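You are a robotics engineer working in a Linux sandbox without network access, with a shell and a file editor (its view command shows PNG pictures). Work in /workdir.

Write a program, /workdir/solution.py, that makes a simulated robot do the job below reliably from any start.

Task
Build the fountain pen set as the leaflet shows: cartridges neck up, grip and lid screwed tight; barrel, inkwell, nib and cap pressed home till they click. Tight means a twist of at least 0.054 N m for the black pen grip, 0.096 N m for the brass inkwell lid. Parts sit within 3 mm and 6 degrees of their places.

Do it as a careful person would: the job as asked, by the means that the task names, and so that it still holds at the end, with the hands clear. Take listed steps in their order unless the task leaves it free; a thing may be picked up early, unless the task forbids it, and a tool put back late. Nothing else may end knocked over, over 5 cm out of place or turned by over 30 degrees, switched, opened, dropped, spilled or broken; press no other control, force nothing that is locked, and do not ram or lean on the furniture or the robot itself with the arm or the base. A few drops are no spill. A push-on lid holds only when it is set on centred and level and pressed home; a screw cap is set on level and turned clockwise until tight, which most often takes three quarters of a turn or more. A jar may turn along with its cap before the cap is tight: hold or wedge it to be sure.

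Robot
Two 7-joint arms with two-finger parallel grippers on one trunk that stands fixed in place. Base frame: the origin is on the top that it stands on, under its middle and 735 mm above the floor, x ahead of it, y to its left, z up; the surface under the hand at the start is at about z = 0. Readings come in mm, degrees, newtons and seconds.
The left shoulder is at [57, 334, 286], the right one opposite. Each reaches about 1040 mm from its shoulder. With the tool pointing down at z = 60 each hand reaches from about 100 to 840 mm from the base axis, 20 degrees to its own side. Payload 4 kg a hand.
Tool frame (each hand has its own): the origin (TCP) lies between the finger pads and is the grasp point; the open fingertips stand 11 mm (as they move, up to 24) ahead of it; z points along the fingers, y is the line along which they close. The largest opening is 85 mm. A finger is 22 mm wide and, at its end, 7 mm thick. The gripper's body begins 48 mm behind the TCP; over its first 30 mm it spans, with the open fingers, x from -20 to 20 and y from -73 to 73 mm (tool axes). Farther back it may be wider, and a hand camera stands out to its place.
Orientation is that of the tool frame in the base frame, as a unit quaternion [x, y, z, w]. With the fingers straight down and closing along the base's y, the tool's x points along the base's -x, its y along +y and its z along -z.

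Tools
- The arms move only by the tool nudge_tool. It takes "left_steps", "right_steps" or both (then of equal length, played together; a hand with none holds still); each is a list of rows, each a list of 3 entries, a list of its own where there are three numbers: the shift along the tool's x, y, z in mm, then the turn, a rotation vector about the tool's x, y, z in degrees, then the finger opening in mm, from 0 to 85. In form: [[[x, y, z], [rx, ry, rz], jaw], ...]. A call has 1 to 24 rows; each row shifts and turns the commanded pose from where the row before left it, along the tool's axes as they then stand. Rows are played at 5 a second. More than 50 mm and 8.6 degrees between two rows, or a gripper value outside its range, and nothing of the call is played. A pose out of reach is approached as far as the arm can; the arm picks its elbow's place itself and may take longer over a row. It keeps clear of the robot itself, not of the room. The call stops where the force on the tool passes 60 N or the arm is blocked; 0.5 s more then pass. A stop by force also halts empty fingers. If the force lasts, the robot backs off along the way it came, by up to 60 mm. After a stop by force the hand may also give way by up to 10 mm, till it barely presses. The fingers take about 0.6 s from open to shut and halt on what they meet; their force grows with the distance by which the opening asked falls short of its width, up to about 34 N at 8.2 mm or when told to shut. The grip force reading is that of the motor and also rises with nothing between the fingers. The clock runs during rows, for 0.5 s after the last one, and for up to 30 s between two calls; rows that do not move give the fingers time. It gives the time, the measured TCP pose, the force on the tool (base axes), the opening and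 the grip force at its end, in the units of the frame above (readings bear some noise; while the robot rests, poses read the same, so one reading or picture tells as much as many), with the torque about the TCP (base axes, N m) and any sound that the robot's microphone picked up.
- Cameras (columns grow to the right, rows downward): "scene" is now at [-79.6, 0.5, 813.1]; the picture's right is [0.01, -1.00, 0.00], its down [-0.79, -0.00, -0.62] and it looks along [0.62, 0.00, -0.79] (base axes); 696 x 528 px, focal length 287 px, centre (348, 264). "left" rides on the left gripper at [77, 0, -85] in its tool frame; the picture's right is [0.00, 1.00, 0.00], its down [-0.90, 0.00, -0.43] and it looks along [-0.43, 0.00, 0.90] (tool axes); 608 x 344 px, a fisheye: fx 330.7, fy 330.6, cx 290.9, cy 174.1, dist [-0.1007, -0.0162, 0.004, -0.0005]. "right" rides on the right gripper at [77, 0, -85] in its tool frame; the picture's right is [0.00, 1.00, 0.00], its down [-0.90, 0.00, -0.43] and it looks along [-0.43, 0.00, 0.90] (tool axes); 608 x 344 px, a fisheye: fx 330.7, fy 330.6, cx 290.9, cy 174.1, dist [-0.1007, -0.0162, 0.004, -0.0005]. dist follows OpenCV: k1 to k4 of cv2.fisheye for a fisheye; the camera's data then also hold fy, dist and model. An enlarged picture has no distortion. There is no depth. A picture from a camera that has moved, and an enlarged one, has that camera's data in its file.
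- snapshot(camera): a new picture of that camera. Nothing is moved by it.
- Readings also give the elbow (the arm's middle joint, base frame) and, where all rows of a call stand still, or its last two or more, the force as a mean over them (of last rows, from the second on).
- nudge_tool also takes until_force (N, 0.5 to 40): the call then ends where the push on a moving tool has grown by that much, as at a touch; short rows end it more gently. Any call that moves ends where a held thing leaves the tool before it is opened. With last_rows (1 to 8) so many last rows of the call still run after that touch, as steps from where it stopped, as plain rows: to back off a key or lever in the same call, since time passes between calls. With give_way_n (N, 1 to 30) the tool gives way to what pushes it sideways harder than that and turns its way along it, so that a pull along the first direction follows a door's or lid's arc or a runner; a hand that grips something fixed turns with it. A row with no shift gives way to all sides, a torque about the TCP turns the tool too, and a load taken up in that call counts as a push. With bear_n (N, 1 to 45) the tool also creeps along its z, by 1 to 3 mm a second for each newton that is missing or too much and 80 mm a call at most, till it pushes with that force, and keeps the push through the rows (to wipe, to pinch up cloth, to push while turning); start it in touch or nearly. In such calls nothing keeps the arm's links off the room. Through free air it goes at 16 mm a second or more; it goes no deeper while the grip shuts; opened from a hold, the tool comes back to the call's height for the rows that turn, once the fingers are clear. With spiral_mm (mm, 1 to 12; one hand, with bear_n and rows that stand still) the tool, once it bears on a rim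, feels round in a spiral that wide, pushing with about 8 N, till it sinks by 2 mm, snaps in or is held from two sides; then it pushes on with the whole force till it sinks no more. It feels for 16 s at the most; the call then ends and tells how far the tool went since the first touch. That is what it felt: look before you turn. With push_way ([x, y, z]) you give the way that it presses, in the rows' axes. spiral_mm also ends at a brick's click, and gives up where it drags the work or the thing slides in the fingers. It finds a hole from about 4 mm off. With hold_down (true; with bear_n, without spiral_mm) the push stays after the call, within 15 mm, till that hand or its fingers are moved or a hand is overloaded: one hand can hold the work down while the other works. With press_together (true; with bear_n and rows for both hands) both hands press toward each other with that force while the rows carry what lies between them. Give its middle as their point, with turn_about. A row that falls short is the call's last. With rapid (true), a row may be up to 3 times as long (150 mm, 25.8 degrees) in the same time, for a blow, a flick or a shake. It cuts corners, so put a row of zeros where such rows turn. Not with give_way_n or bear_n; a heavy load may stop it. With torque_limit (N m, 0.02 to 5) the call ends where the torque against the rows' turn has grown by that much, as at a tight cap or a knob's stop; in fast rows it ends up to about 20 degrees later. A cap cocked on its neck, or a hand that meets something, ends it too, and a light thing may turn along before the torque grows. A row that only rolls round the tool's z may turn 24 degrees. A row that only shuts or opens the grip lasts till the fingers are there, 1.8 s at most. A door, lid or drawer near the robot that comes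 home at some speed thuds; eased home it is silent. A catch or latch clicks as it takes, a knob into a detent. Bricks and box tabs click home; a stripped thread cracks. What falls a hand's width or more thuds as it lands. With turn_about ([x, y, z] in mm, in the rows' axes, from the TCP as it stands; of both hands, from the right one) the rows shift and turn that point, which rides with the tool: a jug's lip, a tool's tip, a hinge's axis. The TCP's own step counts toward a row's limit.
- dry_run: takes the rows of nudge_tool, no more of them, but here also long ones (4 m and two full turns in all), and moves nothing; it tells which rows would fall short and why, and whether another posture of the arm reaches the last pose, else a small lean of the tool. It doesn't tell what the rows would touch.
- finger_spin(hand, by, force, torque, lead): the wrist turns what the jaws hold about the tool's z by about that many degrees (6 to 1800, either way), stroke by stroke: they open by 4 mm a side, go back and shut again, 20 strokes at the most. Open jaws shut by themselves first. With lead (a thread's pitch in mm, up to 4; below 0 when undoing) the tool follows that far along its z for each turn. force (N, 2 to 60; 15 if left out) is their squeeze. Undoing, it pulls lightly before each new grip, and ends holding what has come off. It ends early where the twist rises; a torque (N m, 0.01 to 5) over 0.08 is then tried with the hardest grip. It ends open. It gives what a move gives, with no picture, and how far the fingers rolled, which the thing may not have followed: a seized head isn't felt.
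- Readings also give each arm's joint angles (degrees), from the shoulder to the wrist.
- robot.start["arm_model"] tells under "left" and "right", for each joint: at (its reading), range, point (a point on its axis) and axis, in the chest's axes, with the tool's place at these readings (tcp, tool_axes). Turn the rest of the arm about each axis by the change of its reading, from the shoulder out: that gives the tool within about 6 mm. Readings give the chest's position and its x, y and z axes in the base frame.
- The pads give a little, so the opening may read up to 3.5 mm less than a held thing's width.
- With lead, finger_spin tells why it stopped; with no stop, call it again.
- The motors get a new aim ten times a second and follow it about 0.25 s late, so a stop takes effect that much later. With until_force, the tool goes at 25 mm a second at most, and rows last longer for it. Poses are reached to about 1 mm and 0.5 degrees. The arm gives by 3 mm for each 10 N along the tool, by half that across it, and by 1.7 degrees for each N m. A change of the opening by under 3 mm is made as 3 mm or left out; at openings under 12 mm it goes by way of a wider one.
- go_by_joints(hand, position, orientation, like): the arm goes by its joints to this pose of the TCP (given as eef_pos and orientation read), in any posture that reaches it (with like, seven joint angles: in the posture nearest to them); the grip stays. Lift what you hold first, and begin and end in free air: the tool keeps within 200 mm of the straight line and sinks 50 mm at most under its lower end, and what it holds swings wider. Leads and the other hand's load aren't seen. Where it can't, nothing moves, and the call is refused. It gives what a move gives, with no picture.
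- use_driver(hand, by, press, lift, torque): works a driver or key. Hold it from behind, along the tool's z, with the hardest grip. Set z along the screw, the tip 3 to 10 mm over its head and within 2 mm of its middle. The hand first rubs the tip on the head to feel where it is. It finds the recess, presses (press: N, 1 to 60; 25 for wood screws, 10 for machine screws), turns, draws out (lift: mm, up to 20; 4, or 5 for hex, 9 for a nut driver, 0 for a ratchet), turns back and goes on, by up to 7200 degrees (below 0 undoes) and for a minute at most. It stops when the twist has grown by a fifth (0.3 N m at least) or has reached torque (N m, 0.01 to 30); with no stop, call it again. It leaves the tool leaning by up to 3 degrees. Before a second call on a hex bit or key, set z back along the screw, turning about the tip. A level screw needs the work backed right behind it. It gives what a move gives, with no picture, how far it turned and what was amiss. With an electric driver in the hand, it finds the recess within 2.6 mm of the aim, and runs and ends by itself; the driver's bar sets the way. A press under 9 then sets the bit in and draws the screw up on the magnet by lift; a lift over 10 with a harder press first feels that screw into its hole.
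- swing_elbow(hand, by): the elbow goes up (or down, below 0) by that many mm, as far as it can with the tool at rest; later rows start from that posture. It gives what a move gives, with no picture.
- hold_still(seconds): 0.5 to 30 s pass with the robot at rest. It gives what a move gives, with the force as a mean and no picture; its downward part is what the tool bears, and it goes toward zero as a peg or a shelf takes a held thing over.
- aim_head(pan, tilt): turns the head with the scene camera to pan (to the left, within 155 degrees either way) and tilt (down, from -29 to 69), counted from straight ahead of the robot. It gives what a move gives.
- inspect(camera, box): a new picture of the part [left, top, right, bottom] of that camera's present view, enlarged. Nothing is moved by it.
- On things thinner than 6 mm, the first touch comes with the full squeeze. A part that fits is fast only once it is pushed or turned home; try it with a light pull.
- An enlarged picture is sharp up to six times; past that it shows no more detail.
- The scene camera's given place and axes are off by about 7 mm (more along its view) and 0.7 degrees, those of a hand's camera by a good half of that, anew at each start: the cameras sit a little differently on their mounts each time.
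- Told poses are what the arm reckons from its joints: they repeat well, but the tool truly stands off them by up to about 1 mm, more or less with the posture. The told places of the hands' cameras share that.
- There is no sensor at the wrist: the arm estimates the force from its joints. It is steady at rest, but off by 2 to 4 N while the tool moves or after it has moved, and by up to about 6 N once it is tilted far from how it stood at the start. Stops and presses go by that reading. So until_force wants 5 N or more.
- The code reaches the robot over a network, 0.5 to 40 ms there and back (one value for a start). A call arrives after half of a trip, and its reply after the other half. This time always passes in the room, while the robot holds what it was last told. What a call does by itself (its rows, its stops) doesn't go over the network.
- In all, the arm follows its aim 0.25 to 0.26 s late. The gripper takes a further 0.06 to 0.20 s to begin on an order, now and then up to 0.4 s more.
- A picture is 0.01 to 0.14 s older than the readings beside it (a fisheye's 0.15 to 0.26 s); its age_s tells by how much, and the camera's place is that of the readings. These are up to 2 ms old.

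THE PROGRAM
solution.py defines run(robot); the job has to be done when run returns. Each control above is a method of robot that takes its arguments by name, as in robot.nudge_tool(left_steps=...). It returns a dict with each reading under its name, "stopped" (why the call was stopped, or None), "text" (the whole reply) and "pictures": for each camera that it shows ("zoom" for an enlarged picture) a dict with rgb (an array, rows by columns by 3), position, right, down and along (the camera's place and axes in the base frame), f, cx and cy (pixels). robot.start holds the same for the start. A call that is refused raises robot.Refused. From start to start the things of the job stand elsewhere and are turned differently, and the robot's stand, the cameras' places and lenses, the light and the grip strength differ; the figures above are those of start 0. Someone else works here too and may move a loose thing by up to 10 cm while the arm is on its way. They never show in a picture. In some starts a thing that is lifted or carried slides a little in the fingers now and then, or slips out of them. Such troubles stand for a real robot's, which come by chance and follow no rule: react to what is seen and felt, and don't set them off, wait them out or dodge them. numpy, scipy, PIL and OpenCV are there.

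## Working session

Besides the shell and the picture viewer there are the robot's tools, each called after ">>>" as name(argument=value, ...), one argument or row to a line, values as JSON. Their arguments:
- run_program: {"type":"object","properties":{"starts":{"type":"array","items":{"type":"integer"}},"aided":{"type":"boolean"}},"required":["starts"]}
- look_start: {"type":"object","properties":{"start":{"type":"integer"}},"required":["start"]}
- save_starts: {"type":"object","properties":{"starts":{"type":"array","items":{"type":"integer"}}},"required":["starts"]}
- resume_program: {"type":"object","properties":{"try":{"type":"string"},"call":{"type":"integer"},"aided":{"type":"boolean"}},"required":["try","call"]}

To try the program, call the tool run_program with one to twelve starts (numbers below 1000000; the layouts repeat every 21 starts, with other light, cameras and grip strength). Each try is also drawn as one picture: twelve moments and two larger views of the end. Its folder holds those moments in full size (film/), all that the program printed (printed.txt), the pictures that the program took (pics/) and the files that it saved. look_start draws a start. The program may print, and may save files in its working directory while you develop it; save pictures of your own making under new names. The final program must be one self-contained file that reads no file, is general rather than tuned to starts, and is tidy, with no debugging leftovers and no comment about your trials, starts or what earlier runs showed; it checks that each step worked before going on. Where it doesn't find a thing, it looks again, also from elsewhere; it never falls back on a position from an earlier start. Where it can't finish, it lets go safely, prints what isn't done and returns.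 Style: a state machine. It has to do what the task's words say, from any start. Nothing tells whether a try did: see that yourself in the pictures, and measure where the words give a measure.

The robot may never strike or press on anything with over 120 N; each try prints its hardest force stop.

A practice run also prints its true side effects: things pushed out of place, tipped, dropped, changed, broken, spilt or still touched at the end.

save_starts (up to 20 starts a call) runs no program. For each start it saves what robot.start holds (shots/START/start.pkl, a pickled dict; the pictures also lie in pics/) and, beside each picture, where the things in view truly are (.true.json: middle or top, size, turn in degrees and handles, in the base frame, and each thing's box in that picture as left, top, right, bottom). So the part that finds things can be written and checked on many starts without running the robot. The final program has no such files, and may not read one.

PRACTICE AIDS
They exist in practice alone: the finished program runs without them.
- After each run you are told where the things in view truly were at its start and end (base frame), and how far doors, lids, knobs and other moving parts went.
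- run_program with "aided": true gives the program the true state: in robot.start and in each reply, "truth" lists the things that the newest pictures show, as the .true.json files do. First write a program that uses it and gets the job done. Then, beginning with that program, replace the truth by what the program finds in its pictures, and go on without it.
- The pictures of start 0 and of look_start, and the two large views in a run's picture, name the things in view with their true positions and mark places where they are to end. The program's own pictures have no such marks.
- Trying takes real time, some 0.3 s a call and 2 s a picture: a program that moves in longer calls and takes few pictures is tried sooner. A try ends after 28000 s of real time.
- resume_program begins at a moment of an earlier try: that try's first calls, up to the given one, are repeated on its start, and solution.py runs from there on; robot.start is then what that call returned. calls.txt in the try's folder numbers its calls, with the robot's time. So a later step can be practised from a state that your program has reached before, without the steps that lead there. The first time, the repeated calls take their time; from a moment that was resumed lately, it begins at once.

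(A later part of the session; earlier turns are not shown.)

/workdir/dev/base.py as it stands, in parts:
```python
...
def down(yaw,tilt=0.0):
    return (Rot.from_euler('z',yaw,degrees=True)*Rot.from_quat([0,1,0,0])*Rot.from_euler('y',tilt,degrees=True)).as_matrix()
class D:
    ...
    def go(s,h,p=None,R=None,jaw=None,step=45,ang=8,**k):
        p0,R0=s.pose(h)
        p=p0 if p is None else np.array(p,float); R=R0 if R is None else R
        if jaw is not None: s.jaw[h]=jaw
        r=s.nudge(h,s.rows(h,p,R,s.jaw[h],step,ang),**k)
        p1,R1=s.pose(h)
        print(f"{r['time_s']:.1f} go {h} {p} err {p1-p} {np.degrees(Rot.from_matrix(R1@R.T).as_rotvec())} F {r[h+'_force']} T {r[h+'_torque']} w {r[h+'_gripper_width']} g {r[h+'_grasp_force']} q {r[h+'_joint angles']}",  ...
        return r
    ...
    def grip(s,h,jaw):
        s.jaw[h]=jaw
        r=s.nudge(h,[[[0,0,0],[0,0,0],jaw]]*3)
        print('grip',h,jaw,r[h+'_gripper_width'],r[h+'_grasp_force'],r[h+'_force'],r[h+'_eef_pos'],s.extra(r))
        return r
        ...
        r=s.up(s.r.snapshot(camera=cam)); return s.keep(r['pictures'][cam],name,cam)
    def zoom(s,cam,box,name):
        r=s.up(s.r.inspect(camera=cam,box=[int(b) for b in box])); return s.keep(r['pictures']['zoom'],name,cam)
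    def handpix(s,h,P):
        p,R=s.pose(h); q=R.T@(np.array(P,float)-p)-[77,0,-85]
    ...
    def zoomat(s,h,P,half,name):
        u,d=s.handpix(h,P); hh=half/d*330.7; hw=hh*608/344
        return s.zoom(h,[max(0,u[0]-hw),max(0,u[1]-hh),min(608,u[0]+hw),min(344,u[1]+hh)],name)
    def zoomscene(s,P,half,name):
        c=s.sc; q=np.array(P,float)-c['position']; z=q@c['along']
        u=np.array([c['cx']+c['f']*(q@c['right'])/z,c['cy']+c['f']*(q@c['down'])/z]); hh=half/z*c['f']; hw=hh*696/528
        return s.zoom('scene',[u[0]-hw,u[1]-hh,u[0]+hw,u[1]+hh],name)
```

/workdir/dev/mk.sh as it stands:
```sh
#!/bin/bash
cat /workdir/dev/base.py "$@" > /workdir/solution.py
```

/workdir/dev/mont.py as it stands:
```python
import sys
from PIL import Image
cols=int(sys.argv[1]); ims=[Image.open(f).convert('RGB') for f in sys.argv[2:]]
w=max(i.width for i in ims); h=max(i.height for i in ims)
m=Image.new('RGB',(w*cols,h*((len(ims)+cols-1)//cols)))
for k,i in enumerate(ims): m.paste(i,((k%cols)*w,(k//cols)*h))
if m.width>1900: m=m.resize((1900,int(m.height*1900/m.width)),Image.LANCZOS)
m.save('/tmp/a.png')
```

```bash
cd /workdir
cat > dev/e3.py <<'EOF'
def run(robot):
    d=D(robot); d.sc=robot.start['pictures']['scene']
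    d.go('right',[400,-380,280],down(0))
    h='left'
    S=np.array([243,188,40.])
    i=0
    for jaw in [85,60,40,20,8,0]:
        d.go(h,[330,-50,200],down(0),jaw=jaw); d.grip(h,jaw); d.zoom(h,[140,150,440,344],f'f{jaw}')
    d.jaw[h]=85
    for yaw,z,tilt,off in [(0,150,0,10),(0,100,0,10),(0,220,0,20),(45,150,0,0),(90,150,0,0),(135,150,0,0),(180,150,0,0),(180,100,0,10),(225,150,0,0),(180,220,0,0),(180,140,15,-20),(180,140,-15,50),(90,140,15,-20),(90,140,-15,50)]:
        R=down(yaw,tilt); p=S*[1,1,0]+[0,0,z]-down(yaw)[:,0]*off
        d.go(h,p,R); d.zoomat(h,S,58,f'v{i}'); i+=1
    d.go(h,[270,188,200],down(0))
EOF
dev/mk.sh dev/e3.py
```

```text
(no output)
```

>>> run_program(
  starts=[0],
)

```text
start 0: the program ran to its end; ended at 47 s after 48 calls; force stops 0; side effects: none; picture: runs/005_start0/film.png
truly, at the start (base frame, mm): green marble stand middle [243.0, 188.0, 33.0], turned -93.0 degrees; ink cartridge middle [223.0, -162.0, 46.0], turned -91.0 degrees; ink cartridge middle [222.0, -207.0, 46.0], turned -91.0 degrees; ink cartridge middle [221.0, -252.0, 46.0], turned -91.0 degrees; six-sided pen barrel middle [368.0, 62.0, 44.0], turned -91.0 degrees; black pen grip middle [407.0, -123.0, 16.0], turned -137.0 degrees; gold pen nib middle [371.0, 172.0, 30.0], turned -91.0 degrees; peach pen cap middle [280.0, 328.0, 17.0], turned -146.0 degrees; blue inkwell middle [275.0, -131.0, 29.0], turned 139.0 degrees; brass inkwell lid middle [368.0, -333.0, 16.0], turned -166.0 degrees; pen set leaflet middle [578.0, -19.0, 133.0], turned -90.0 degrees; cream craft board middle [297.0, -6.0, 12.0], turned -91.0 degrees
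truly, at the end (base frame, mm): green marble stand middle [243.0, 188.0, 33.0], turned -93.0 degrees; ink cartridge middle [223.0, -162.0, 46.0], turned -91.0 degrees; ink cartridge middle [222.0, -207.0, 46.0], turned -91.0 degrees; ink cartridge middle [221.0, -252.0, 46.0], turned -91.0 degrees; six-sided pen barrel middle [368.0, 62.0, 44.0], turned -91.0 degrees; black pen grip middle [407.0, -123.0, 16.0], turned -137.0 degrees; gold pen nib middle [371.0, 172.0, 30.0], turned -91.0 degrees; peach pen cap middle [280.0, 328.0, 17.0], turned -146.0 degrees; blue inkwell middle [275.0, -131.0, 29.0], turned 139.0 degrees; brass inkwell lid middle [368.0, -333.0, 16.0], turned -166.0 degrees; cream craft board middle [297.0, -6.0, 12.0], turned -91.0 degrees; pen set leaflet middle [578.0, -19.0, 133.0], turned -90.0 degrees; orange t-shirt middle [211.0, 587.0, 38.0], its own corners (two of the hem, then the upper outer ends) [[138.0, 587.0, 1.0], [210.0, 601.0, 1.0], [264.0, 494.0, 1.0], [162.0, 672.0, 1.0]], the middle of its top edge [290.0, 578.0, 7.0], 19% lying open
.3] T [-0.06, 0.05, 0.03] w 85.1 g 0.0 q [-25.8, 20.9, -76.1, 133.9, 29.5, 44.7, 108.8] 
21.4 go left [253. 188. 100.] err [ 0.4 -0.2  0. ] [0.23 0.46 0.11] F [0.0, -1.6, 1.8] T [0.14, -0.04, -0.1] w 85.1 g 0.1 q [-10.3, 26.8, -60.0, 138.4, 42.0, 35.5, 96.7] 
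22.8 go left [263. 188. 220.] err [-0.5 -0.1  0.4] [ 0.   -0.23  0.  ] F [0.7, -0.6, 0.5] T [-0.11, 0.16, 0.02] w 85.1 g 0.0 q [-47.3, 17.3, -96.5, 124.5, 20.4, 59.0, 119.8] 
24.7 go left [243. 188. 150.] err [-0.1  0.3  0.6] [-0.04  0.11  0.13] F [-0.3, 0.5, 0.3] T [-0.28, -0.07, 0.09] w 85.1 g 0.1 q [-19.5, 13.0, -64.6, 135.1, 18.0, 40.7, 76.5] 
26.6 go left [243. 188. 150.] err [ 0.   0.5 -1.1] [-0.08  0.08 -0.16] F [-0.2, 0.8, 2.3] T [-0.2, 0.12, -0.04] w 85.1 g 0.0 q [-9.8, 9.7, -52.0, 135.5, 11.9, 39.1, 39.2] 
28.5 go left [243. 188. 150.] err [ 0.6 -0.2  0.8] [ 0.17 -0.19  0.08] F [1.0, 0.0, -1.4] T [-0.02, 0.19, -0.09] w 85.1 g 0.2 q [-0.9, 7.7, -42.0, 135.4, 8.6, 39.1, -2.7] 
30.5 go left [243. 188. 150.] err [0. 0. 0.] [0.   0.11 0.11] F [1.7, -0.2, 0.2] T [-0.13, 0.3, -0.08] w 85.1 g 0.0 q [6.0, 6.9, -34.0, 135.6, 6.1, 38.9, -44.8] 
31.6 go left [233. 188. 100.] err [-0.3  0.1 -0.3] [0.11 0.23 0.  ] F [1.9, 1.4, 0.8] T [-0.32, 0.4, -0.12] w 85.1 g 0.1 q [14.5, 15.6, -29.1, 141.8, 17.4, 25.7, -58.6] 
33.5 go left [243. 188. 150.] err [-0.7  0.   0.3] [-0.23 -0.34 -0.08] F [-0.5, -0.1, 0.1] T [-0.01, -0.02, -0.07] w 85.1 g 0.0 q [16.0, 5.5, -23.2, 136.3, 3.6, 38.3, -86.8] 
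35.4 go left [243. 188. 220.] err [ 0.2 -0.4  0. ] [-0.11 -0.11 -0.11] F [0.3, 0.4, 0.4] T [-0.2, 0.13, -0.27] w 85.1 g 0.2 q [13.0, -3.6, -22.8, 127.4, -1.7, 55.8, -34.7] 
37.3 go left [263. 188. 140.] err [ 0.2  0.5 -0.4] [-0.11  0.18 -0.01] F [-0.8, 1.9, 0.1] T [-0.39, -0.28, -0.12] w 85.1 g 0.1 q [21.1, 4.3, -28.5, 144.4, 32.1, 25.5, -77.8] 
39.0 go left [193. 188. 140.] err [ 0.1 -0.9  0.3] [ 0.24 -0.07  0.08] F [0.1, -1.2, 1.2] T [0.14, 0.01, -0.16] w 85.1 g 0.1 q [1.3, 14.7, -38.2, 133.8, -0.4, 46.4, -39.3] 
42.2 go left [243. 168. 140.] err [-0.2  0.4  0.1] [-0.11 -0.18 -0.14] F [1.4, -0.8, 1.5] T [0.09, 0.42, -0.1] w 85.1 g 0.1 q [-37.2, 14.8, -70.0, 142.1, 2.6, 24.6, 56.7] 
43.9 go left [243. 238. 140.] err [-0.1  0.1 -0.4] [0.19 0.24 0.03] F [1.2, -1.4, -0.1] T [0.19, 0.39, -0.01] w 85.1 g 0.1 q [2.8, 16.6, -47.9, 134.3, 28.4, 50.6, 17.9] 
47.1 go left [270. 188. 200.] err [ 0.5 -0.1  1. ] [-0.23  0.11 -0.11] F [0.6, -0.4, 0.3] T [-0.14, 0.18, -0.06] w 85.1 g 0.1 q [-39.5, 18.8, -87.8, 125.9, 22.7, 55.5, 118.6]
```

```bash
cd /workdir; cd runs/005*; cut -c1-200 printed.txt | tail -18;  python3 ../../dev/mont.py 3 f85.png f60.png f40.png f20.png f8.png f0.png
```

```text
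grip left 8 8.8 0.1 [1.0, -1.6, 1.2] [329.9, -49.7, 199.9] 
17.1 go left [330. -50. 200.] err [-0.1  0.4 -0.2] [-0.11  0.    0.11] F [1.0, -1.7, 1.2] T [0.25, 0.22, -0.12] w 0.0 g 27.1 q [20.5, 39.2, -57.6, 90.7, 34.8, 69.5, 95.2] 
grip left 0 0.0 27.5 [1.1, -1.6, 1.3] [329.9, -49.6, 199.8] 
20.1 go left [253. 188. 150.] err [-0.4 -0.3  0.7] [-0.11 -0.11  0.  ] F [0.6, 0.0, 1.3] T [-0.06, 0.05, 0.03] w 85.1 g 0.0 q [-25.8, 20.9, -76.1, 133.9, 29.5, 44.7, 108.8] 
21.4 go left [253. 188. 100.] err [ 0.4 -0.2  0. ] [0.23 0.46 0.11] F [0.0, -1.6, 1.8] T [0.14, -0.04, -0.1] w 85.1 g 0.1 q [-10.3, 26.8, -60.0, 138.4, 42.0, 35.5, 96.7] 
22.8 go left [263. 188. 220.] err [-0.5 -0.1  0.4] [ 0.   -0.23  0.  ] F [0.7, -0.6, 0.5] T [-0.11, 0.16, 0.02] w 85.1 g 0.0 q [-47.3, 17.3, -96.5, 124.5, 20.4, 59.0, 119.8] 
24.7 go left [243. 188. 150.] err [-0.1  0.3  0.6] [-0.04  0.11  0.13] F [-0.3, 0.5, 0.3] T [-0.28, -0.07, 0.09] w 85.1 g 0.1 q [-19.5, 13.0, -64.6, 135.1, 18.0, 40.7, 76.5] 
26.6 go left [243. 188. 150.] err [ 0.   0.5 -1.1] [-0.08  0.08 -0.16] F [-0.2, 0.8, 2.3] T [-0.2, 0.12, -0.04] w 85.1 g 0.0 q [-9.8, 9.7, -52.0, 135.5, 11.9, 39.1, 39.2] 
28.5 go left [243. 188. 150.] err [ 0.6 -0.2  0.8] [ 0.17 -0.19  0.08] F [1.0, 0.0, -1.4] T [-0.02, 0.19, -0.09] w 85.1 g 0.2 q [-0.9, 7.7, -42.0, 135.4, 8.6, 39.1, -2.7] 
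30.5 go left [243. 188. 150.] err [0. 0. 0.] [0.   0.11 0.11] F [1.7, -0.2, 0.2] T [-0.13, 0.3, -0.08] w 85.1 g 0.0 q [6.0, 6.9, -34.0, 135.6, 6.1, 38.9, -44.8] 
31.6 go left [233. 188. 100.] err [-0.3  0.1 -0.3] [0.11 0.23 0.  ] F [1.9, 1.4, 0.8] T [-0.32, 0.4, -0.12] w 85.1 g 0.1 q [14.5, 15.6, -29.1, 141.8, 17.4, 25.7, -58.6] 
33.5 go left [243. 188. 150.] err [-0.7  0.   0.3] [-0.23 -0.34 -0.08] F [-0.5, -0.1, 0.1] T [-0.01, -0.02, -0.07] w 85.1 g 0.0 q [16.0, 5.5, -23.2, 136.3, 3.6, 38.3, -86.8] 
35.4 go left [243. 188. 220.] err [ 0.2 -0.4  0. ] [-0.11 -0.11 -0.11] F [0.3, 0.4, 0.4] T [-0.2, 0.13, -0.27] w 85.1 g 0.2 q [13.0, -3.6, -22.8, 127.4, -1.7, 55.8, -34.7] 
37.3 go left [263. 188. 140.] err [ 0.2  0.5 -0.4] [-0.11  0.18 -0.01] F [-0.8, 1.9, 0.1] T [-0.39, -0.28, -0.12] w 85.1 g 0.1 q [21.1, 4.3, -28.5, 144.4, 32.1, 25.5, -77.8] 
39.0 go left [193. 188. 140.] err [ 0.1 -0.9  0.3] [ 0.24 -0.07  0.08] F [0.1, -1.2, 1.2] T [0.14, 0.01, -0.16] w 85.1 g 0.1 q [1.3, 14.7, -38.2, 133.8, -0.4, 46.4, -39.3] 
42.2 go left [243. 168. 140.] err [-0.2  0.4  0.1] [-0.11 -0.18 -0.14] F [1.4, -0.8, 1.5] T [0.09, 0.42, -0.1] w 85.1 g 0.1 q [-37.2, 14.8, -70.0, 142.1, 2.6, 24.6, 56.7] 
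43.9 go left [243. 238. 140.] err [-0.1  0.1 -0.4] [0.19 0.24 0.03] F [1.2, -1.4, -0.1] T [0.19, 0.39, -0.01] w 85.1 g 0.1 q [2.8, 16.6, -47.9, 134.3, 28.4, 50.6, 17.9] 
47.1 go left [270. 188. 200.] err [ 0.5 -0.1  1. ] [-0.23  0.11 -0.11] F [0.6, -0.4, 0.3] T [-0.14, 0.18, -0.06] w 85.1 g 0.1 q [-39.5, 18.8, -87.8, 125.9, 22.7, 55.5, 118.6] 
```

View /tmp/a.png

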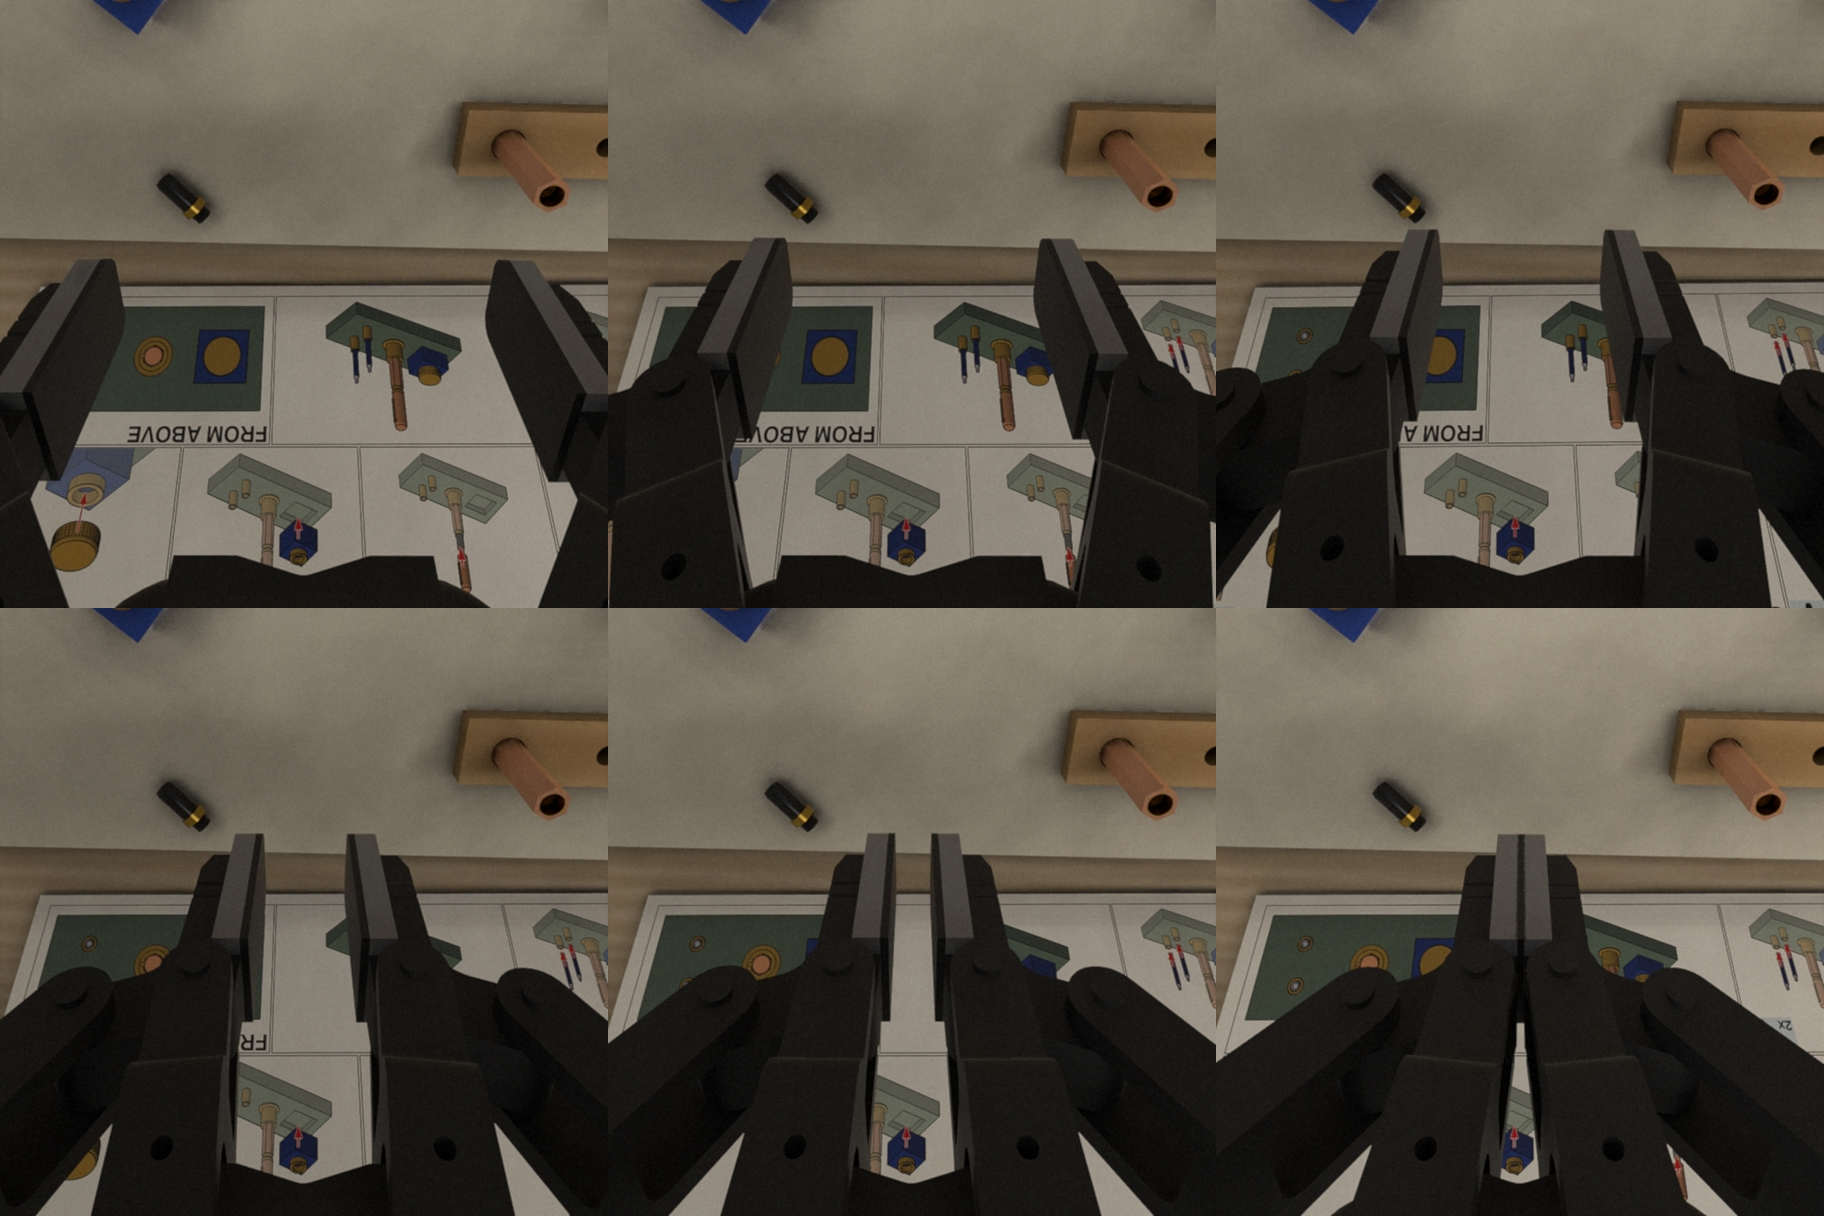

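```bash
cd /workdir; ls . dev runs; cat > dev/fit0.py <<'EOF'
import numpy as np, cv2, pickle
from scipy.spatial.transform import Rotation as Rot
from scipy.optimize import least_squares
np.set_printoptions(precision=3,suppress=True,linewidth=200)
CAM=np.array([77.,0,-85])
class V:
    def __init__(s,f):
        d=pickle.load(open(f,'rb')); s.d=d; s.rgb=d['rgb']; s.pos0=np.array(d['position']); A=np.array([d['right'],d['down'],d['along']])
        u,_,vt=np.linalg.svd(A); s.A0=u@vt; s.f=d['f']; s.c=np.array([d['cx']-.5,d['cy']-.5]); s.set(np.zeros(6))
        s.img=cv2.GaussianBlur(np.sqrt(s.rgb.astype(np.float32)),(0,0),0.8)
    def set(s,m):
        s.A=Rot.from_rotvec(np.radians(m[3:])).as_matrix().T@s.A0; s.pos=s.pos0+s.A0.T@m[:3]
    def proj(s,P):
        c=(P-s.pos)@s.A.T; return s.f*c[...,:2]/c[...,2:]+s.c
    def ray(s,uv):
        uv=np.asarray(uv,float); return np.concatenate([(uv-s.c)/s.f,np.ones(uv.shape[:-1]+(1,))],-1)@s.A
    def atz(s,uv,z):
        r=s.ray(uv); return s.pos+r*((z-s.pos[2])/r[...,2:])
    def edges(s,P,T,reach):
        uv=s.proj(P); t=s.proj(P+0.01*T)-uv; n=np.c_[t[:,1],-t[:,0]]; n/=np.linalg.norm(n,axis=1)[:,None]
        k=np.arange(-reach-1,reach+1.01,.5); g=(uv[:,None]+n[:,None]*k[None,:,None]).astype(np.float32)
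        pr=cv2.remap(s.img,g[...,0],g[...,1],cv2.INTER_CUBIC,borderMode=cv2.BORDER_REPLICATE)
        m=np.linalg.norm(pr[:,2:]-pr[:,:-2],axis=2); k=k[1:-1]
        i=np.argmax((m*np.exp(-.5*(k/reach)**2))[:,1:-1],1)+1; r=np.arange(len(i)); a,b,c=m[r,i-1],m[r,i],m[r,i+1]
        ok=(b>=a)&(b>=c)&(uv.min(1)>4)&(uv[:,0]<s.rgb.shape[1]-4)&(uv[:,1]<s.rgb.shape[0]-4)
        o=k[i]+.25*(a-c)/np.minimum(a-2*b+c,-1e-6)*ok
        return uv+n*o[:,None],n,np.where(ok,np.minimum(b/0.5,1),0)
    def draw(s,P,k=2):
        im=cv2.resize(s.rgb,None,fx=k,fy=k,interpolation=cv2.INTER_CUBIC)
        for u in s.proj(P): cv2.circle(im,tuple(np.round((u+.5)*k-.5).astype(int).tolist()),1,(255,0,255),-1)
        return im
def circ(c,r,n=24):
    a=np.arange(n)*2*np.pi/n; return np.array(c)+r*np.c_[np.cos(a),np.sin(a),0*a],np.c_[-np.sin(a),np.cos(a),0*a]
def seg(a,b,n=8):
    a,b=np.array(a,float),np.array(b,float); t=(np.arange(n)+1)/(n+1); return a+t[:,None]*(b-a),np.tile((b-a)/np.linalg.norm(b-a),(n,1))
def poly(pts,n=8): return cat([seg(pts[i],pts[(i+1)%len(pts)],n) for i in range(len(pts))])
def cat(l): return np.vstack([a for a,b in l]),np.vstack([b for a,b in l])
def place(m,p,yaw):
    R=Rot.from_euler('z',yaw,degrees=True).as_matrix(); return m[0]@R.T+p,m[1]@R.T
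EOF
cat > dev/cal1.py <<'EOF'
import sys; sys.path.insert(0,'/workdir/dev')
from fit0 import *
from PIL import Image
v=V('/workdir/runs/003_start0/s1.pkl')
R=Rot.from_euler('z',-93,degrees=True).as_matrix()
def loc(uv,z): return (v.atz(uv,z)-[243,188,0])@R
for z in (27,29,31):
    print(z,[loc(u,z)[:2] for u in [(54,216),(561,242),(513,448),(84,431)]],[loc(u,z)[:2] for u in [(403,292),(517,297),(496,405),(388,402)]], loc((304,343),z+2))
print(loc((304,362),57),[loc(u,z)[:2] for z in (47,51) for u in [(135,302),(143,397)]])
EOF
python3 dev/cal1.py
```

```text
.:
dev
pics
runs
shots
solution.py
start0

dev:
base.py
e1.py
e2.py
e3.py
mk.sh
mont.py

runs:
002_start0
003_start0
004_start0
005_start0
27 [array([ 92.337, -37.847]), array([-94.124, -37.204]), array([-94.741,  48.052]), array([93.247, 48.107])] [array([-37.835, -16.618]), array([-82.198, -16.685]), array([-83.135,  28.195]), array([-37.183,  28.86 ])] [-0.523  4.526 29.   ]
29 [array([ 91.46 , -37.962]), array([-93.197, -37.325]), array([-93.808,  47.106]), array([92.362, 47.16 ])] [array([-37.453, -16.938]), array([-81.386, -17.005]), array([-82.315,  27.441]), array([-36.807,  28.099])] [-0.501  3.996 31.   ]
31 [array([ 90.584, -38.078]), array([-92.27 , -37.447]), array([-92.875,  46.16 ]), array([91.477, 46.214])] [array([-37.071, -17.259]), array([-80.575, -17.325]), array([-81.494,  26.687]), array([-36.431,  27.339])] [-0.48   3.466 33.   ]
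[-0.514  3.849 57.   ] [array([ 59.643, -12.262]), array([59.997, 23.339]), array([ 58.402, -13.066]), array([58.749, 21.774])]
```

```bash
cd /workdir; cat > dev/cal2.py <<'EOF'
import sys; sys.path.insert(0,'/workdir/dev')
from fit0 import *
from PIL import Image
vs=[V(f'/workdir/runs/005_start0/v{i}.pkl') for i in range(14)]
names=['x','y','yaw','L','W','zt','af','zs','hx','hy','hz','hr','px','pw','sx','ro']
g0=np.array([243,188,-93,92,42,31,15.7,57,58,17.5,49,4,-58.5,22,0,12.])
def model(g,v):
    x,y,yaw,L,W,zt,af,zs,hx,hy,hz,hr,px,pw,sx,ro=g
    a=np.radians(30+60*np.arange(6)); r=af/2/np.cos(np.pi/6)
    m=cat([poly([[L,W,zt],[-L,W,zt],[-L,-W,zt],[L,-W,zt]],14),poly(np.c_[sx+r*np.cos(a),r*np.sin(a),0*a+zs],4),circ([hx,hy,hz],hr,14),circ([hx,-hy,hz],hr,14),
       poly([[px+pw,pw,zt],[px-pw,pw,zt],[px-pw,-pw,zt],[px+pw,-pw,zt]],5),circ([sx,0,zs],ro,16)])
    return place(m,[x,y,0],yaw)
m=np.zeros(6); g=g0.copy(); off=np.zeros((len(vs),3))
# coarse per-view
for k,v in enumerate(vs):
    P,T=model(g,v)
    for reach in (16,12,8,5,3,3):
        u,n,w=v.edges(P+off[k],T,reach)
        off[k]=least_squares(lambda o:w*((v.proj(P+o)-u)*n).sum(1),off[k],loss='cauchy',f_scale=reach/4).x
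print(off)
for it,reach in enumerate((4,3,3,2,2)):
    obs=[]
    for k,v in enumerate(vs):
        v.set(m); P,T=model(g,v); obs.append(v.edges(P+off[k],T,reach))
    def res(x):
        out=[x[22:]*0.3]
        for k,v in enumerate(vs):
            v.set(x[:6]); P,T=model(x[6:22],v); u,n,w=obs[k]; e=w*((v.proj(P+x[22+3*k:25+3*k])-u)*n).sum(1); out.append(np.sign(e)*np.sqrt(np.log1p((e/.4)**2))*.4)
        return np.concatenate(out)
    s=least_squares(res,np.r_[m,g,off.ravel()]); m,g,off=s.x[:6],s.x[6:22],s.x[22:].reshape(-1,3)
    print(m,dict(zip(names,g.round(2).tolist())),np.sqrt(np.mean(s.fun**2)))
print(off)
np.save('/tmp/m_left0.npy',m)
ims=[]
for k in (1,4,7,11):
    vs[k].set(m); ims.append(vs[k].draw(model(g,vs[k])[0]+off[k],1.5))
Image.fromarray(np.vstack([np.hstack(ims[:2])[150:700],np.hstack(ims[2:])[150:700]])).save('/tmp/a.png')
EOF
python3 dev/cal2.py
```

```text
[[ 3.263  1.775  0.462]
 [ 4.568  0.181  0.911]
 [ 2.223  0.867  2.72 ]
 [ 2.609  2.53   0.628]
 [-0.128  3.783  1.019]
 [-2.301  3.13   0.469]
 [-3.424  0.348  0.478]
 [-3.384  0.41  -0.088]
 [-2.005 -2.788  0.486]
 [-3.568 -0.088 -0.113]
 [-3.437  0.177 -0.737]
 [-4.532 -1.138  0.652]
 [ 1.46   4.591  0.181]
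 [ 0.109  3.801  0.907]]
[ 0.143 -2.748 -1.259  0.289 -0.078 -0.092] {'x': 243.16, 'y': 188.4, 'yaw': -92.91, 'L': 92.84, 'W': 42.25, 'zt': 29.44, 'af': 15.24, 'zs': 56.77, 'hx': 58.23, 'hy': 17.44, 'hz': 48.92, 'hr': 4.3, 'px': -58.52, 'pw': 22.19, 'sx': 0.06, 'ro': 12.18} 0.3471933199683758
[ 0.198 -2.55  -1.26   0.322 -0.097 -0.042] {'x': 243.16, 'y': 188.41, 'yaw': -92.96, 'L': 92.82, 'W': 42.24, 'zt': 29.55, 'af': 15.21, 'zs': 57.03, 'hx': 58.13, 'hy': 17.41, 'hz': 49.04, 'hr': 4.33, 'px': -58.44, 'pw': 22.23, 'sx': 0.07, 'ro': 12.18} 0.30683171114491764
[ 0.291 -2.29  -1.246  0.382 -0.126 -0.011] {'x': 243.18, 'y': 188.41, 'yaw': -93.01, 'L': 92.8, 'W': 42.23, 'zt': 29.56, 'af': 15.19, 'zs': 57.18, 'hx': 58.08, 'hy': 17.44, 'hz': 49.17, 'hr': 4.34, 'px': -58.39, 'pw': 22.28, 'sx': 0.07, 'ro': 12.17} 0.3094961841320844
[ 0.213 -2.313 -1.267  0.381 -0.102 -0.021] {'x': 243.17, 'y': 188.41, 'yaw': -93.0, 'L': 92.84, 'W': 42.25, 'zt': 29.5, 'af': 15.2, 'zs': 57.13, 'hx': 58.1, 'hy': 17.45, 'hz': 49.26, 'hr': 4.35, 'px': -58.4, 'pw': 22.28, 'sx': 0.08, 'ro': 12.17} 0.24554782894480137
[ 0.263 -2.396 -1.248  0.364 -0.117 -0.027] {'x': 243.17, 'y': 188.43, 'yaw': -92.99, 'L': 92.83, 'W': 42.24, 'zt': 29.47, 'af': 15.2, 'zs': 57.06, 'hx': 58.16, 'hy': 17.44, 'hz': 49.11, 'hr': 4.35, 'px': -58.38, 'pw': 22.3, 'sx': 0.09, 'ro': 12.17} 0.2439044516376779
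[[-0.493  1.122 -0.118]
 [ 1.036 -0.309  0.661]
 [-1.901  0.128  1.551]
 [ 0.242 -0.304 -0.499]
 [-0.109 -0.007 -0.054]
 [ 0.288  0.415 -0.177]
 [-0.05   0.212 -0.102]
 [-0.12   0.153 -0.267]
 [ 0.265 -0.251  0.045]
 [ 0.331 -0.116 -0.961]
 [-0.066 -0.002 -0.464]
 [-1.047 -1.322 -0.06 ]
 [ 1.447  0.589  0.134]
 [ 0.165 -0.318  0.311]]
```

View /tmp/a.png

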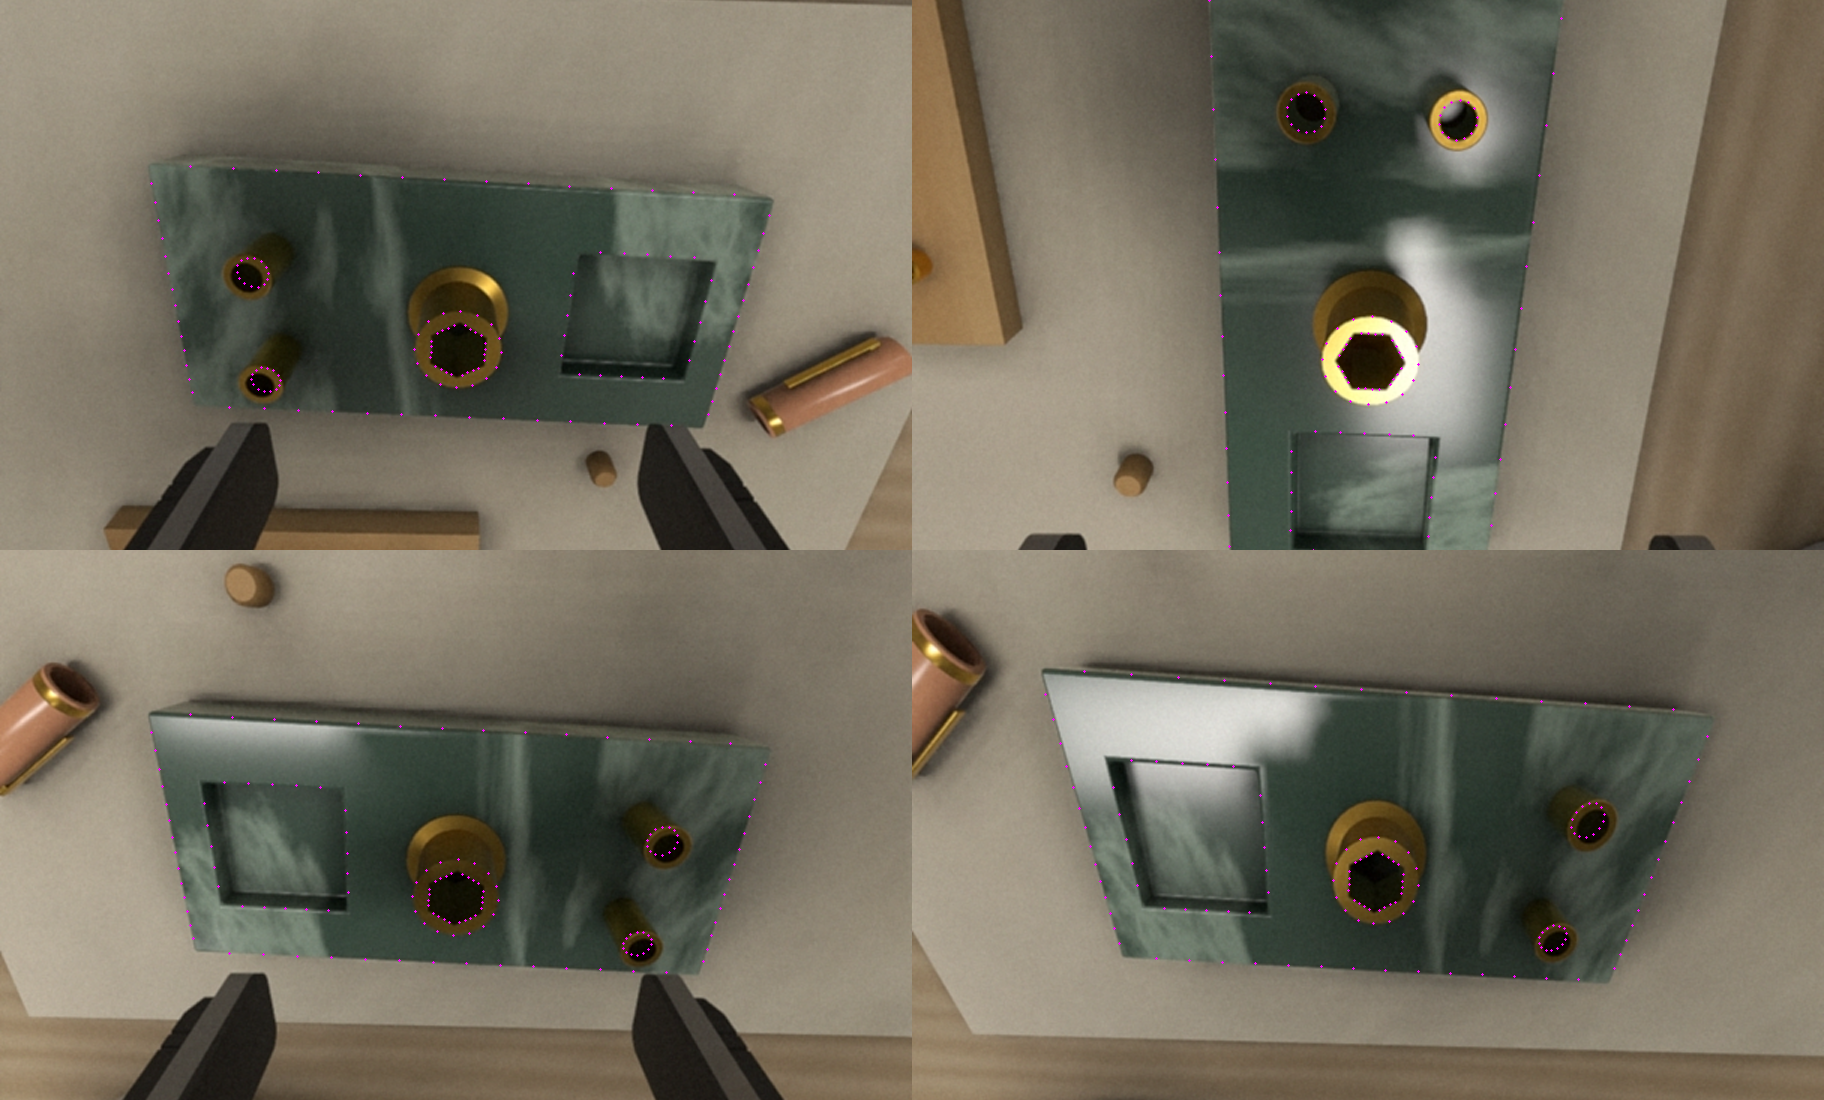

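```bash
cd /workdir; python3 - <<'EOF'
s=open('dev/base.py').read()
s=s.replace("""    def zoom(s,cam,box,name):
""","""    def zoom(s,cam,box,name):
        time.sleep(0.6)
""")
open('dev/base.py','w').write(s)
s=open('dev/e3.py').read()
s=s.replace("d.go(h,[330,-50,200],down(0),jaw=jaw)","d.go(h,[250,-20,110],down(90),jaw=jaw)").replace("    d.jaw[h]=85\n","    d.go(h,[250,-20,200],down(0),jaw=85)\n")
s=s.replace("    for jaw in","    d.go(h,[250,-20,250],down(90))\n    for jaw in")
s=s.replace("d.go(h,p,R); d.zoomat(h,S,58,f'v{i}'); i+=1","d.go(h,p,R); d.zoomat(h,S,58,f'v{i}'); i+=1")
open('dev/e3.py','w').write(s)
EOF
dev/mk.sh dev/e3.py
```

```text
(no output)
```

>>> run_program(
  starts=[0],
)

```text
start 0: the program ran to its end; ended at 64 s after 50 calls; force stops 0; side effects: none; picture: runs/006_start0/film.png
truly, at the start (base frame, mm): green marble stand middle [243.0, 188.0, 33.0], turned -93.0 degrees; ink cartridge middle [223.0, -162.0, 46.0], turned -91.0 degrees; ink cartridge middle [222.0, -207.0, 46.0], turned -91.0 degrees; ink cartridge middle [221.0, -252.0, 46.0], turned -91.0 degrees; six-sided pen barrel middle [368.0, 62.0, 44.0], turned -91.0 degrees; black pen grip middle [407.0, -123.0, 16.0], turned -137.0 degrees; gold pen nib middle [371.0, 172.0, 30.0], turned -91.0 degrees; peach pen cap middle [280.0, 328.0, 17.0], turned -146.0 degrees; blue inkwell middle [275.0, -131.0, 29.0], turned 139.0 degrees; brass inkwell lid middle [368.0, -333.0, 16.0], turned -166.0 degrees; pen set leaflet middle [578.0, -19.0, 133.0], turned -90.0 degrees; cream craft board middle [297.0, -6.0, 12.0], turned -91.0 degrees
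truly, at the end (base frame, mm): green marble stand middle [243.0, 188.0, 33.0], turned -93.0 degrees; ink cartridge middle [223.0, -162.0, 46.0], turned -91.0 degrees; ink cartridge middle [222.0, -207.0, 46.0], turned -91.0 degrees; ink cartridge middle [221.0, -252.0, 46.0], turned -91.0 degrees; six-sided pen barrel middle [368.0, 62.0, 44.0], turned -91.0 degrees; black pen grip middle [407.0, -123.0, 16.0], turned -137.0 degrees; gold pen nib middle [371.0, 172.0, 30.0], turned -91.0 degrees; peach pen cap middle [280.0, 328.0, 17.0], turned -146.0 degrees; blue inkwell middle [275.0, -131.0, 29.0], turned 139.0 degrees; brass inkwell lid middle [368.0, -333.0, 16.0], turned -166.0 degrees; cream craft board middle [297.0, -6.0, 12.0], turned -91.0 degrees; pen set leaflet middle [578.0, -19.0, 133.0], turned -90.0 degrees; orange t-shirt middle [211.0, 587.0, 38.0], its own corners (two of the hem, then the upper outer ends) [[138.0, 587.0, 1.0], [210.0, 601.0, 1.0], [264.0, 494.0, 1.0], [162.0, 672.0, 1.0]], the middle of its top edge [290.0, 578.0, 7.0], 19% lying open
.0, -1.4] T [-0.03, 0.14, -0.15] w 85.1 g 0.1 q [-9.9, 10.2, -51.0, 134.4, 12.3, 39.5, 129.7] 
30.2 go left [253. 188. 100.] err [-0.6  0.1 -0.1] [0.34 0.34 0.11] F [0.7, 0.2, -0.5] T [0.03, 0.09, -0.09] w 85.1 g 0.1 q [2.7, 19.9, -41.3, 138.6, 27.2, 29.6, 113.4] 
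32.1 go left [263. 188. 220.] err [ 0.4 -1.3 -0.3] [ 0.34 -0.23  0.  ] F [0.9, 0.0, -0.7] T [-0.08, 0.15, -0.24] w 85.1 g 0.0 q [-20.9, -0.2, -55.0, 124.5, 0.2, 55.6, 145.8] 
34.6 go left [243. 188. 150.] err [-0.6 -0.1  0. ] [0.02 0.26 0.18] F [0.1, -0.5, 0.8] T [-0.02, -0.07, -0.12] w 85.1 g 0.0 q [-7.7, 9.2, -49.6, 135.2, 10.8, 39.5, 84.8] 
37.1 go left [243. 188. 150.] err [0.9 0.3 0.4] [ 0.08 -0.08  0.16] F [-1.1, 1.0, 0.4] T [-0.22, -0.31, -0.02] w 85.1 g 0.1 q [0.0, 7.5, -40.6, 135.5, 7.8, 38.9, 43.3] 
39.7 go left [243. 188. 150.] err [-0.4  0.1  0. ] [-0.45 -0.19 -0.28] F [1.7, -0.6, 1.2] T [-0.08, 0.34, -0.02] w 85.1 g 0.0 q [6.1, 6.4, -33.4, 136.1, 5.3, 38.2, 1.7] 
42.2 go left [243. 188. 150.] err [ 0.1  0.1 -0.3] [-0.23  0.23  0.11] F [1.4, -1.3, 1.4] T [0.1, 0.4, -0.12] w 85.1 g 0.0 q [12.2, 6.4, -26.8, 135.8, 4.2, 38.7, -42.3] 
44.1 go left [233. 188. 100.] err [-0.5 -0.4  0. ] [ 0.34 -0.   -0.11] F [1.1, -0.5, 0.8] T [0.15, 0.34, -0.01] w 85.1 g 0.1 q [19.8, 14.7, -23.4, 141.9, 14.1, 25.4, -55.2] 
46.6 go left [243. 188. 150.] err [ 0.2  0.3 -0.1] [-0.02 -0.26  0.18] F [0.3, 0.6, -1.1] T [-0.24, -0.04, -0.06] w 85.1 g 0.1 q [22.1, 5.4, -16.6, 136.2, 2.8, 38.4, -86.1] 
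49.2 go left [243. 188. 220.] err [0.8 0.2 0.3] [-0.23  0.11 -0.11] F [1.1, -0.6, 0.8] T [-0.17, 0.14, -0.29] w 85.1 g 0.0 q [19.3, -3.6, -16.6, 127.4, -1.4, 56.0, -35.0] 
51.6 go left [263. 188. 140.] err [-0.6 -0.2 -0.8] [0.11 0.18 0.01] F [0.1, 0.6, 1.4] T [-0.03, 0.19, 0.06] w 85.1 g 0.1 q [27.0, 4.2, -22.9, 144.4, 31.5, 25.4, -77.6] 
54.0 go left [193. 188. 140.] err [-0.2  0.4  0.3] [ 0.01 -0.3   0.11] F [0.1, 0.2, 1.4] T [0.12, -0.01, 0.01] w 85.1 g 0.1 q [7.7, 12.9, -30.0, 134.3, -3.6, 46.2, -35.1] 
57.7 go left [243. 168. 140.] err [ 0.1 -0.1 -0.2] [-0.11  0.14 -0.18] F [0.5, 1.2, -0.5] T [-0.12, 0.19, -0.02] w 85.1 g 0.2 q [-27.8, 10.6, -57.0, 142.0, -10.4, 25.3, 71.1] 
59.9 go left [243. 238. 140.] err [0.4 0.2 0.5] [ 0.03 -0.1   0.15] F [2.4, 0.8, -1.4] T [-0.12, 0.22, -0.05] w 85.1 g 0.1 q [14.9, 13.0, -32.5, 134.8, 23.3, 48.0, 24.7] 
63.6 go left [270. 188. 200.] err [-0.1 -0.7  0. ] [-0.11  0.   -0.34] F [0.9, 0.2, -1.1] T [-0.06, 0.18, 0.01] w 85.1 g 0.1 q [-8.4, 3.1, -43.5, 126.6, 2.7, 51.1, 143.6]
```

```bash
cd /workdir; sed -i 's#005_start0#006_start0#; s#g0=np.array.*#g0=np.array([243,188,-93,92,42,30,15.6,57,60,18,48,4,-58.5,22,0,12.])#; s#^m=np.zeros(6);#m=np.array([0.26,-2.4,-1.25,.36,-.1,0]); [v.set(m) for v in vs];#; s#(16,12,8,5,3,3)#(5,3,3)#' dev/cal2.py; python3 dev/cal2.py
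```

```text
[[ 0.525 -0.181  0.886]
 [ 0.491  0.133  0.949]
 [ 0.559 -0.804 -0.07 ]
 [ 0.819 -0.039  0.928]
 [ 0.929 -0.404  1.211]
 [ 0.972  0.303  0.969]
 [ 1.194  0.093  1.158]
 [ 1.014  0.382  1.164]
 [ 0.632 -0.116  0.569]
 [ 0.636  0.271  0.547]
 [ 0.266  0.513  0.64 ]
 [ 1.008  0.041  0.979]
 [ 1.173  0.586  0.96 ]
 [ 0.399 -0.115  0.692]]
[ 0.015 -1.956  0.017  0.429  0.049 -0.258] {'x': 243.71, 'y': 188.07, 'yaw': -92.88, 'L': 91.43, 'W': 41.64, 'zt': 31.29, 'af': 14.99, 'zs': 58.46, 'hx': 58.68, 'hy': 18.13, 'hz': 51.43, 'hr': 4.14, 'px': -57.58, 'pw': 21.93, 'sx': 0.04, 'ro': 11.99} 0.33185365441638004
[ 0.063 -1.785  0.053  0.471  0.032 -0.229] {'x': 243.71, 'y': 188.06, 'yaw': -92.93, 'L': 91.44, 'W': 41.63, 'zt': 31.3, 'af': 14.96, 'zs': 58.58, 'hx': 58.43, 'hy': 18.05, 'hz': 51.98, 'hr': 4.22, 'px': -57.55, 'pw': 21.96, 'sx': 0.03, 'ro': 11.98} 0.2845488754590931
[ 0.034 -1.844  0.103  0.477  0.042 -0.257] {'x': 243.73, 'y': 188.07, 'yaw': -92.89, 'L': 91.5, 'W': 41.67, 'zt': 31.06, 'af': 14.97, 'zs': 58.39, 'hx': 58.36, 'hy': 17.94, 'hz': 52.07, 'hr': 4.2, 'px': -57.57, 'pw': 21.99, 'sx': 0.04, 'ro': 11.99} 0.27804715135233943
[ 0.014 -1.875  0.098  0.477  0.051 -0.28 ] {'x': 243.72, 'y': 188.06, 'yaw': -92.87, 'L': 91.56, 'W': 41.69, 'zt': 30.95, 'af': 14.97, 'zs': 58.3, 'hx': 58.34, 'hy': 17.95, 'hz': 52.05, 'hr': 4.2, 'px': -57.6, 'pw': 22.01, 'sx': 0.03, 'ro': 11.99} 0.22480074080843007
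[ 0.002 -1.748  0.096  0.5    0.056 -0.28 ] {'x': 243.71, 'y': 188.05, 'yaw': -92.87, 'L': 91.52, 'W': 41.67, 'zt': 31.05, 'af': 14.97, 'zs': 58.42, 'hx': 58.33, 'hy': 17.97, 'hz': 52.05, 'hr': 4.18, 'px': -57.59, 'pw': 22.0, 'sx': 0.01, 'ro': 11.99} 0.22992693538256104
[[-0.105 -0.071 -0.059]
 [ 0.055  0.265 -0.378]
 [-0.133 -0.622 -0.517]
 [-0.063  0.1    0.073]
 [-0.06  -0.278  0.217]
 [ 0.102  0.066  0.263]
 [ 0.416 -0.223  0.24 ]
 [ 0.017  0.112  0.02 ]
 [ 0.168 -0.133  0.018]
 [ 0.118 -0.05   0.13 ]
 [-0.085  0.058 -0.179]
 [-0.184  0.203  0.313]
 [-0.113  0.336 -0.274]
 [-0.147  0.226  0.133]]
```

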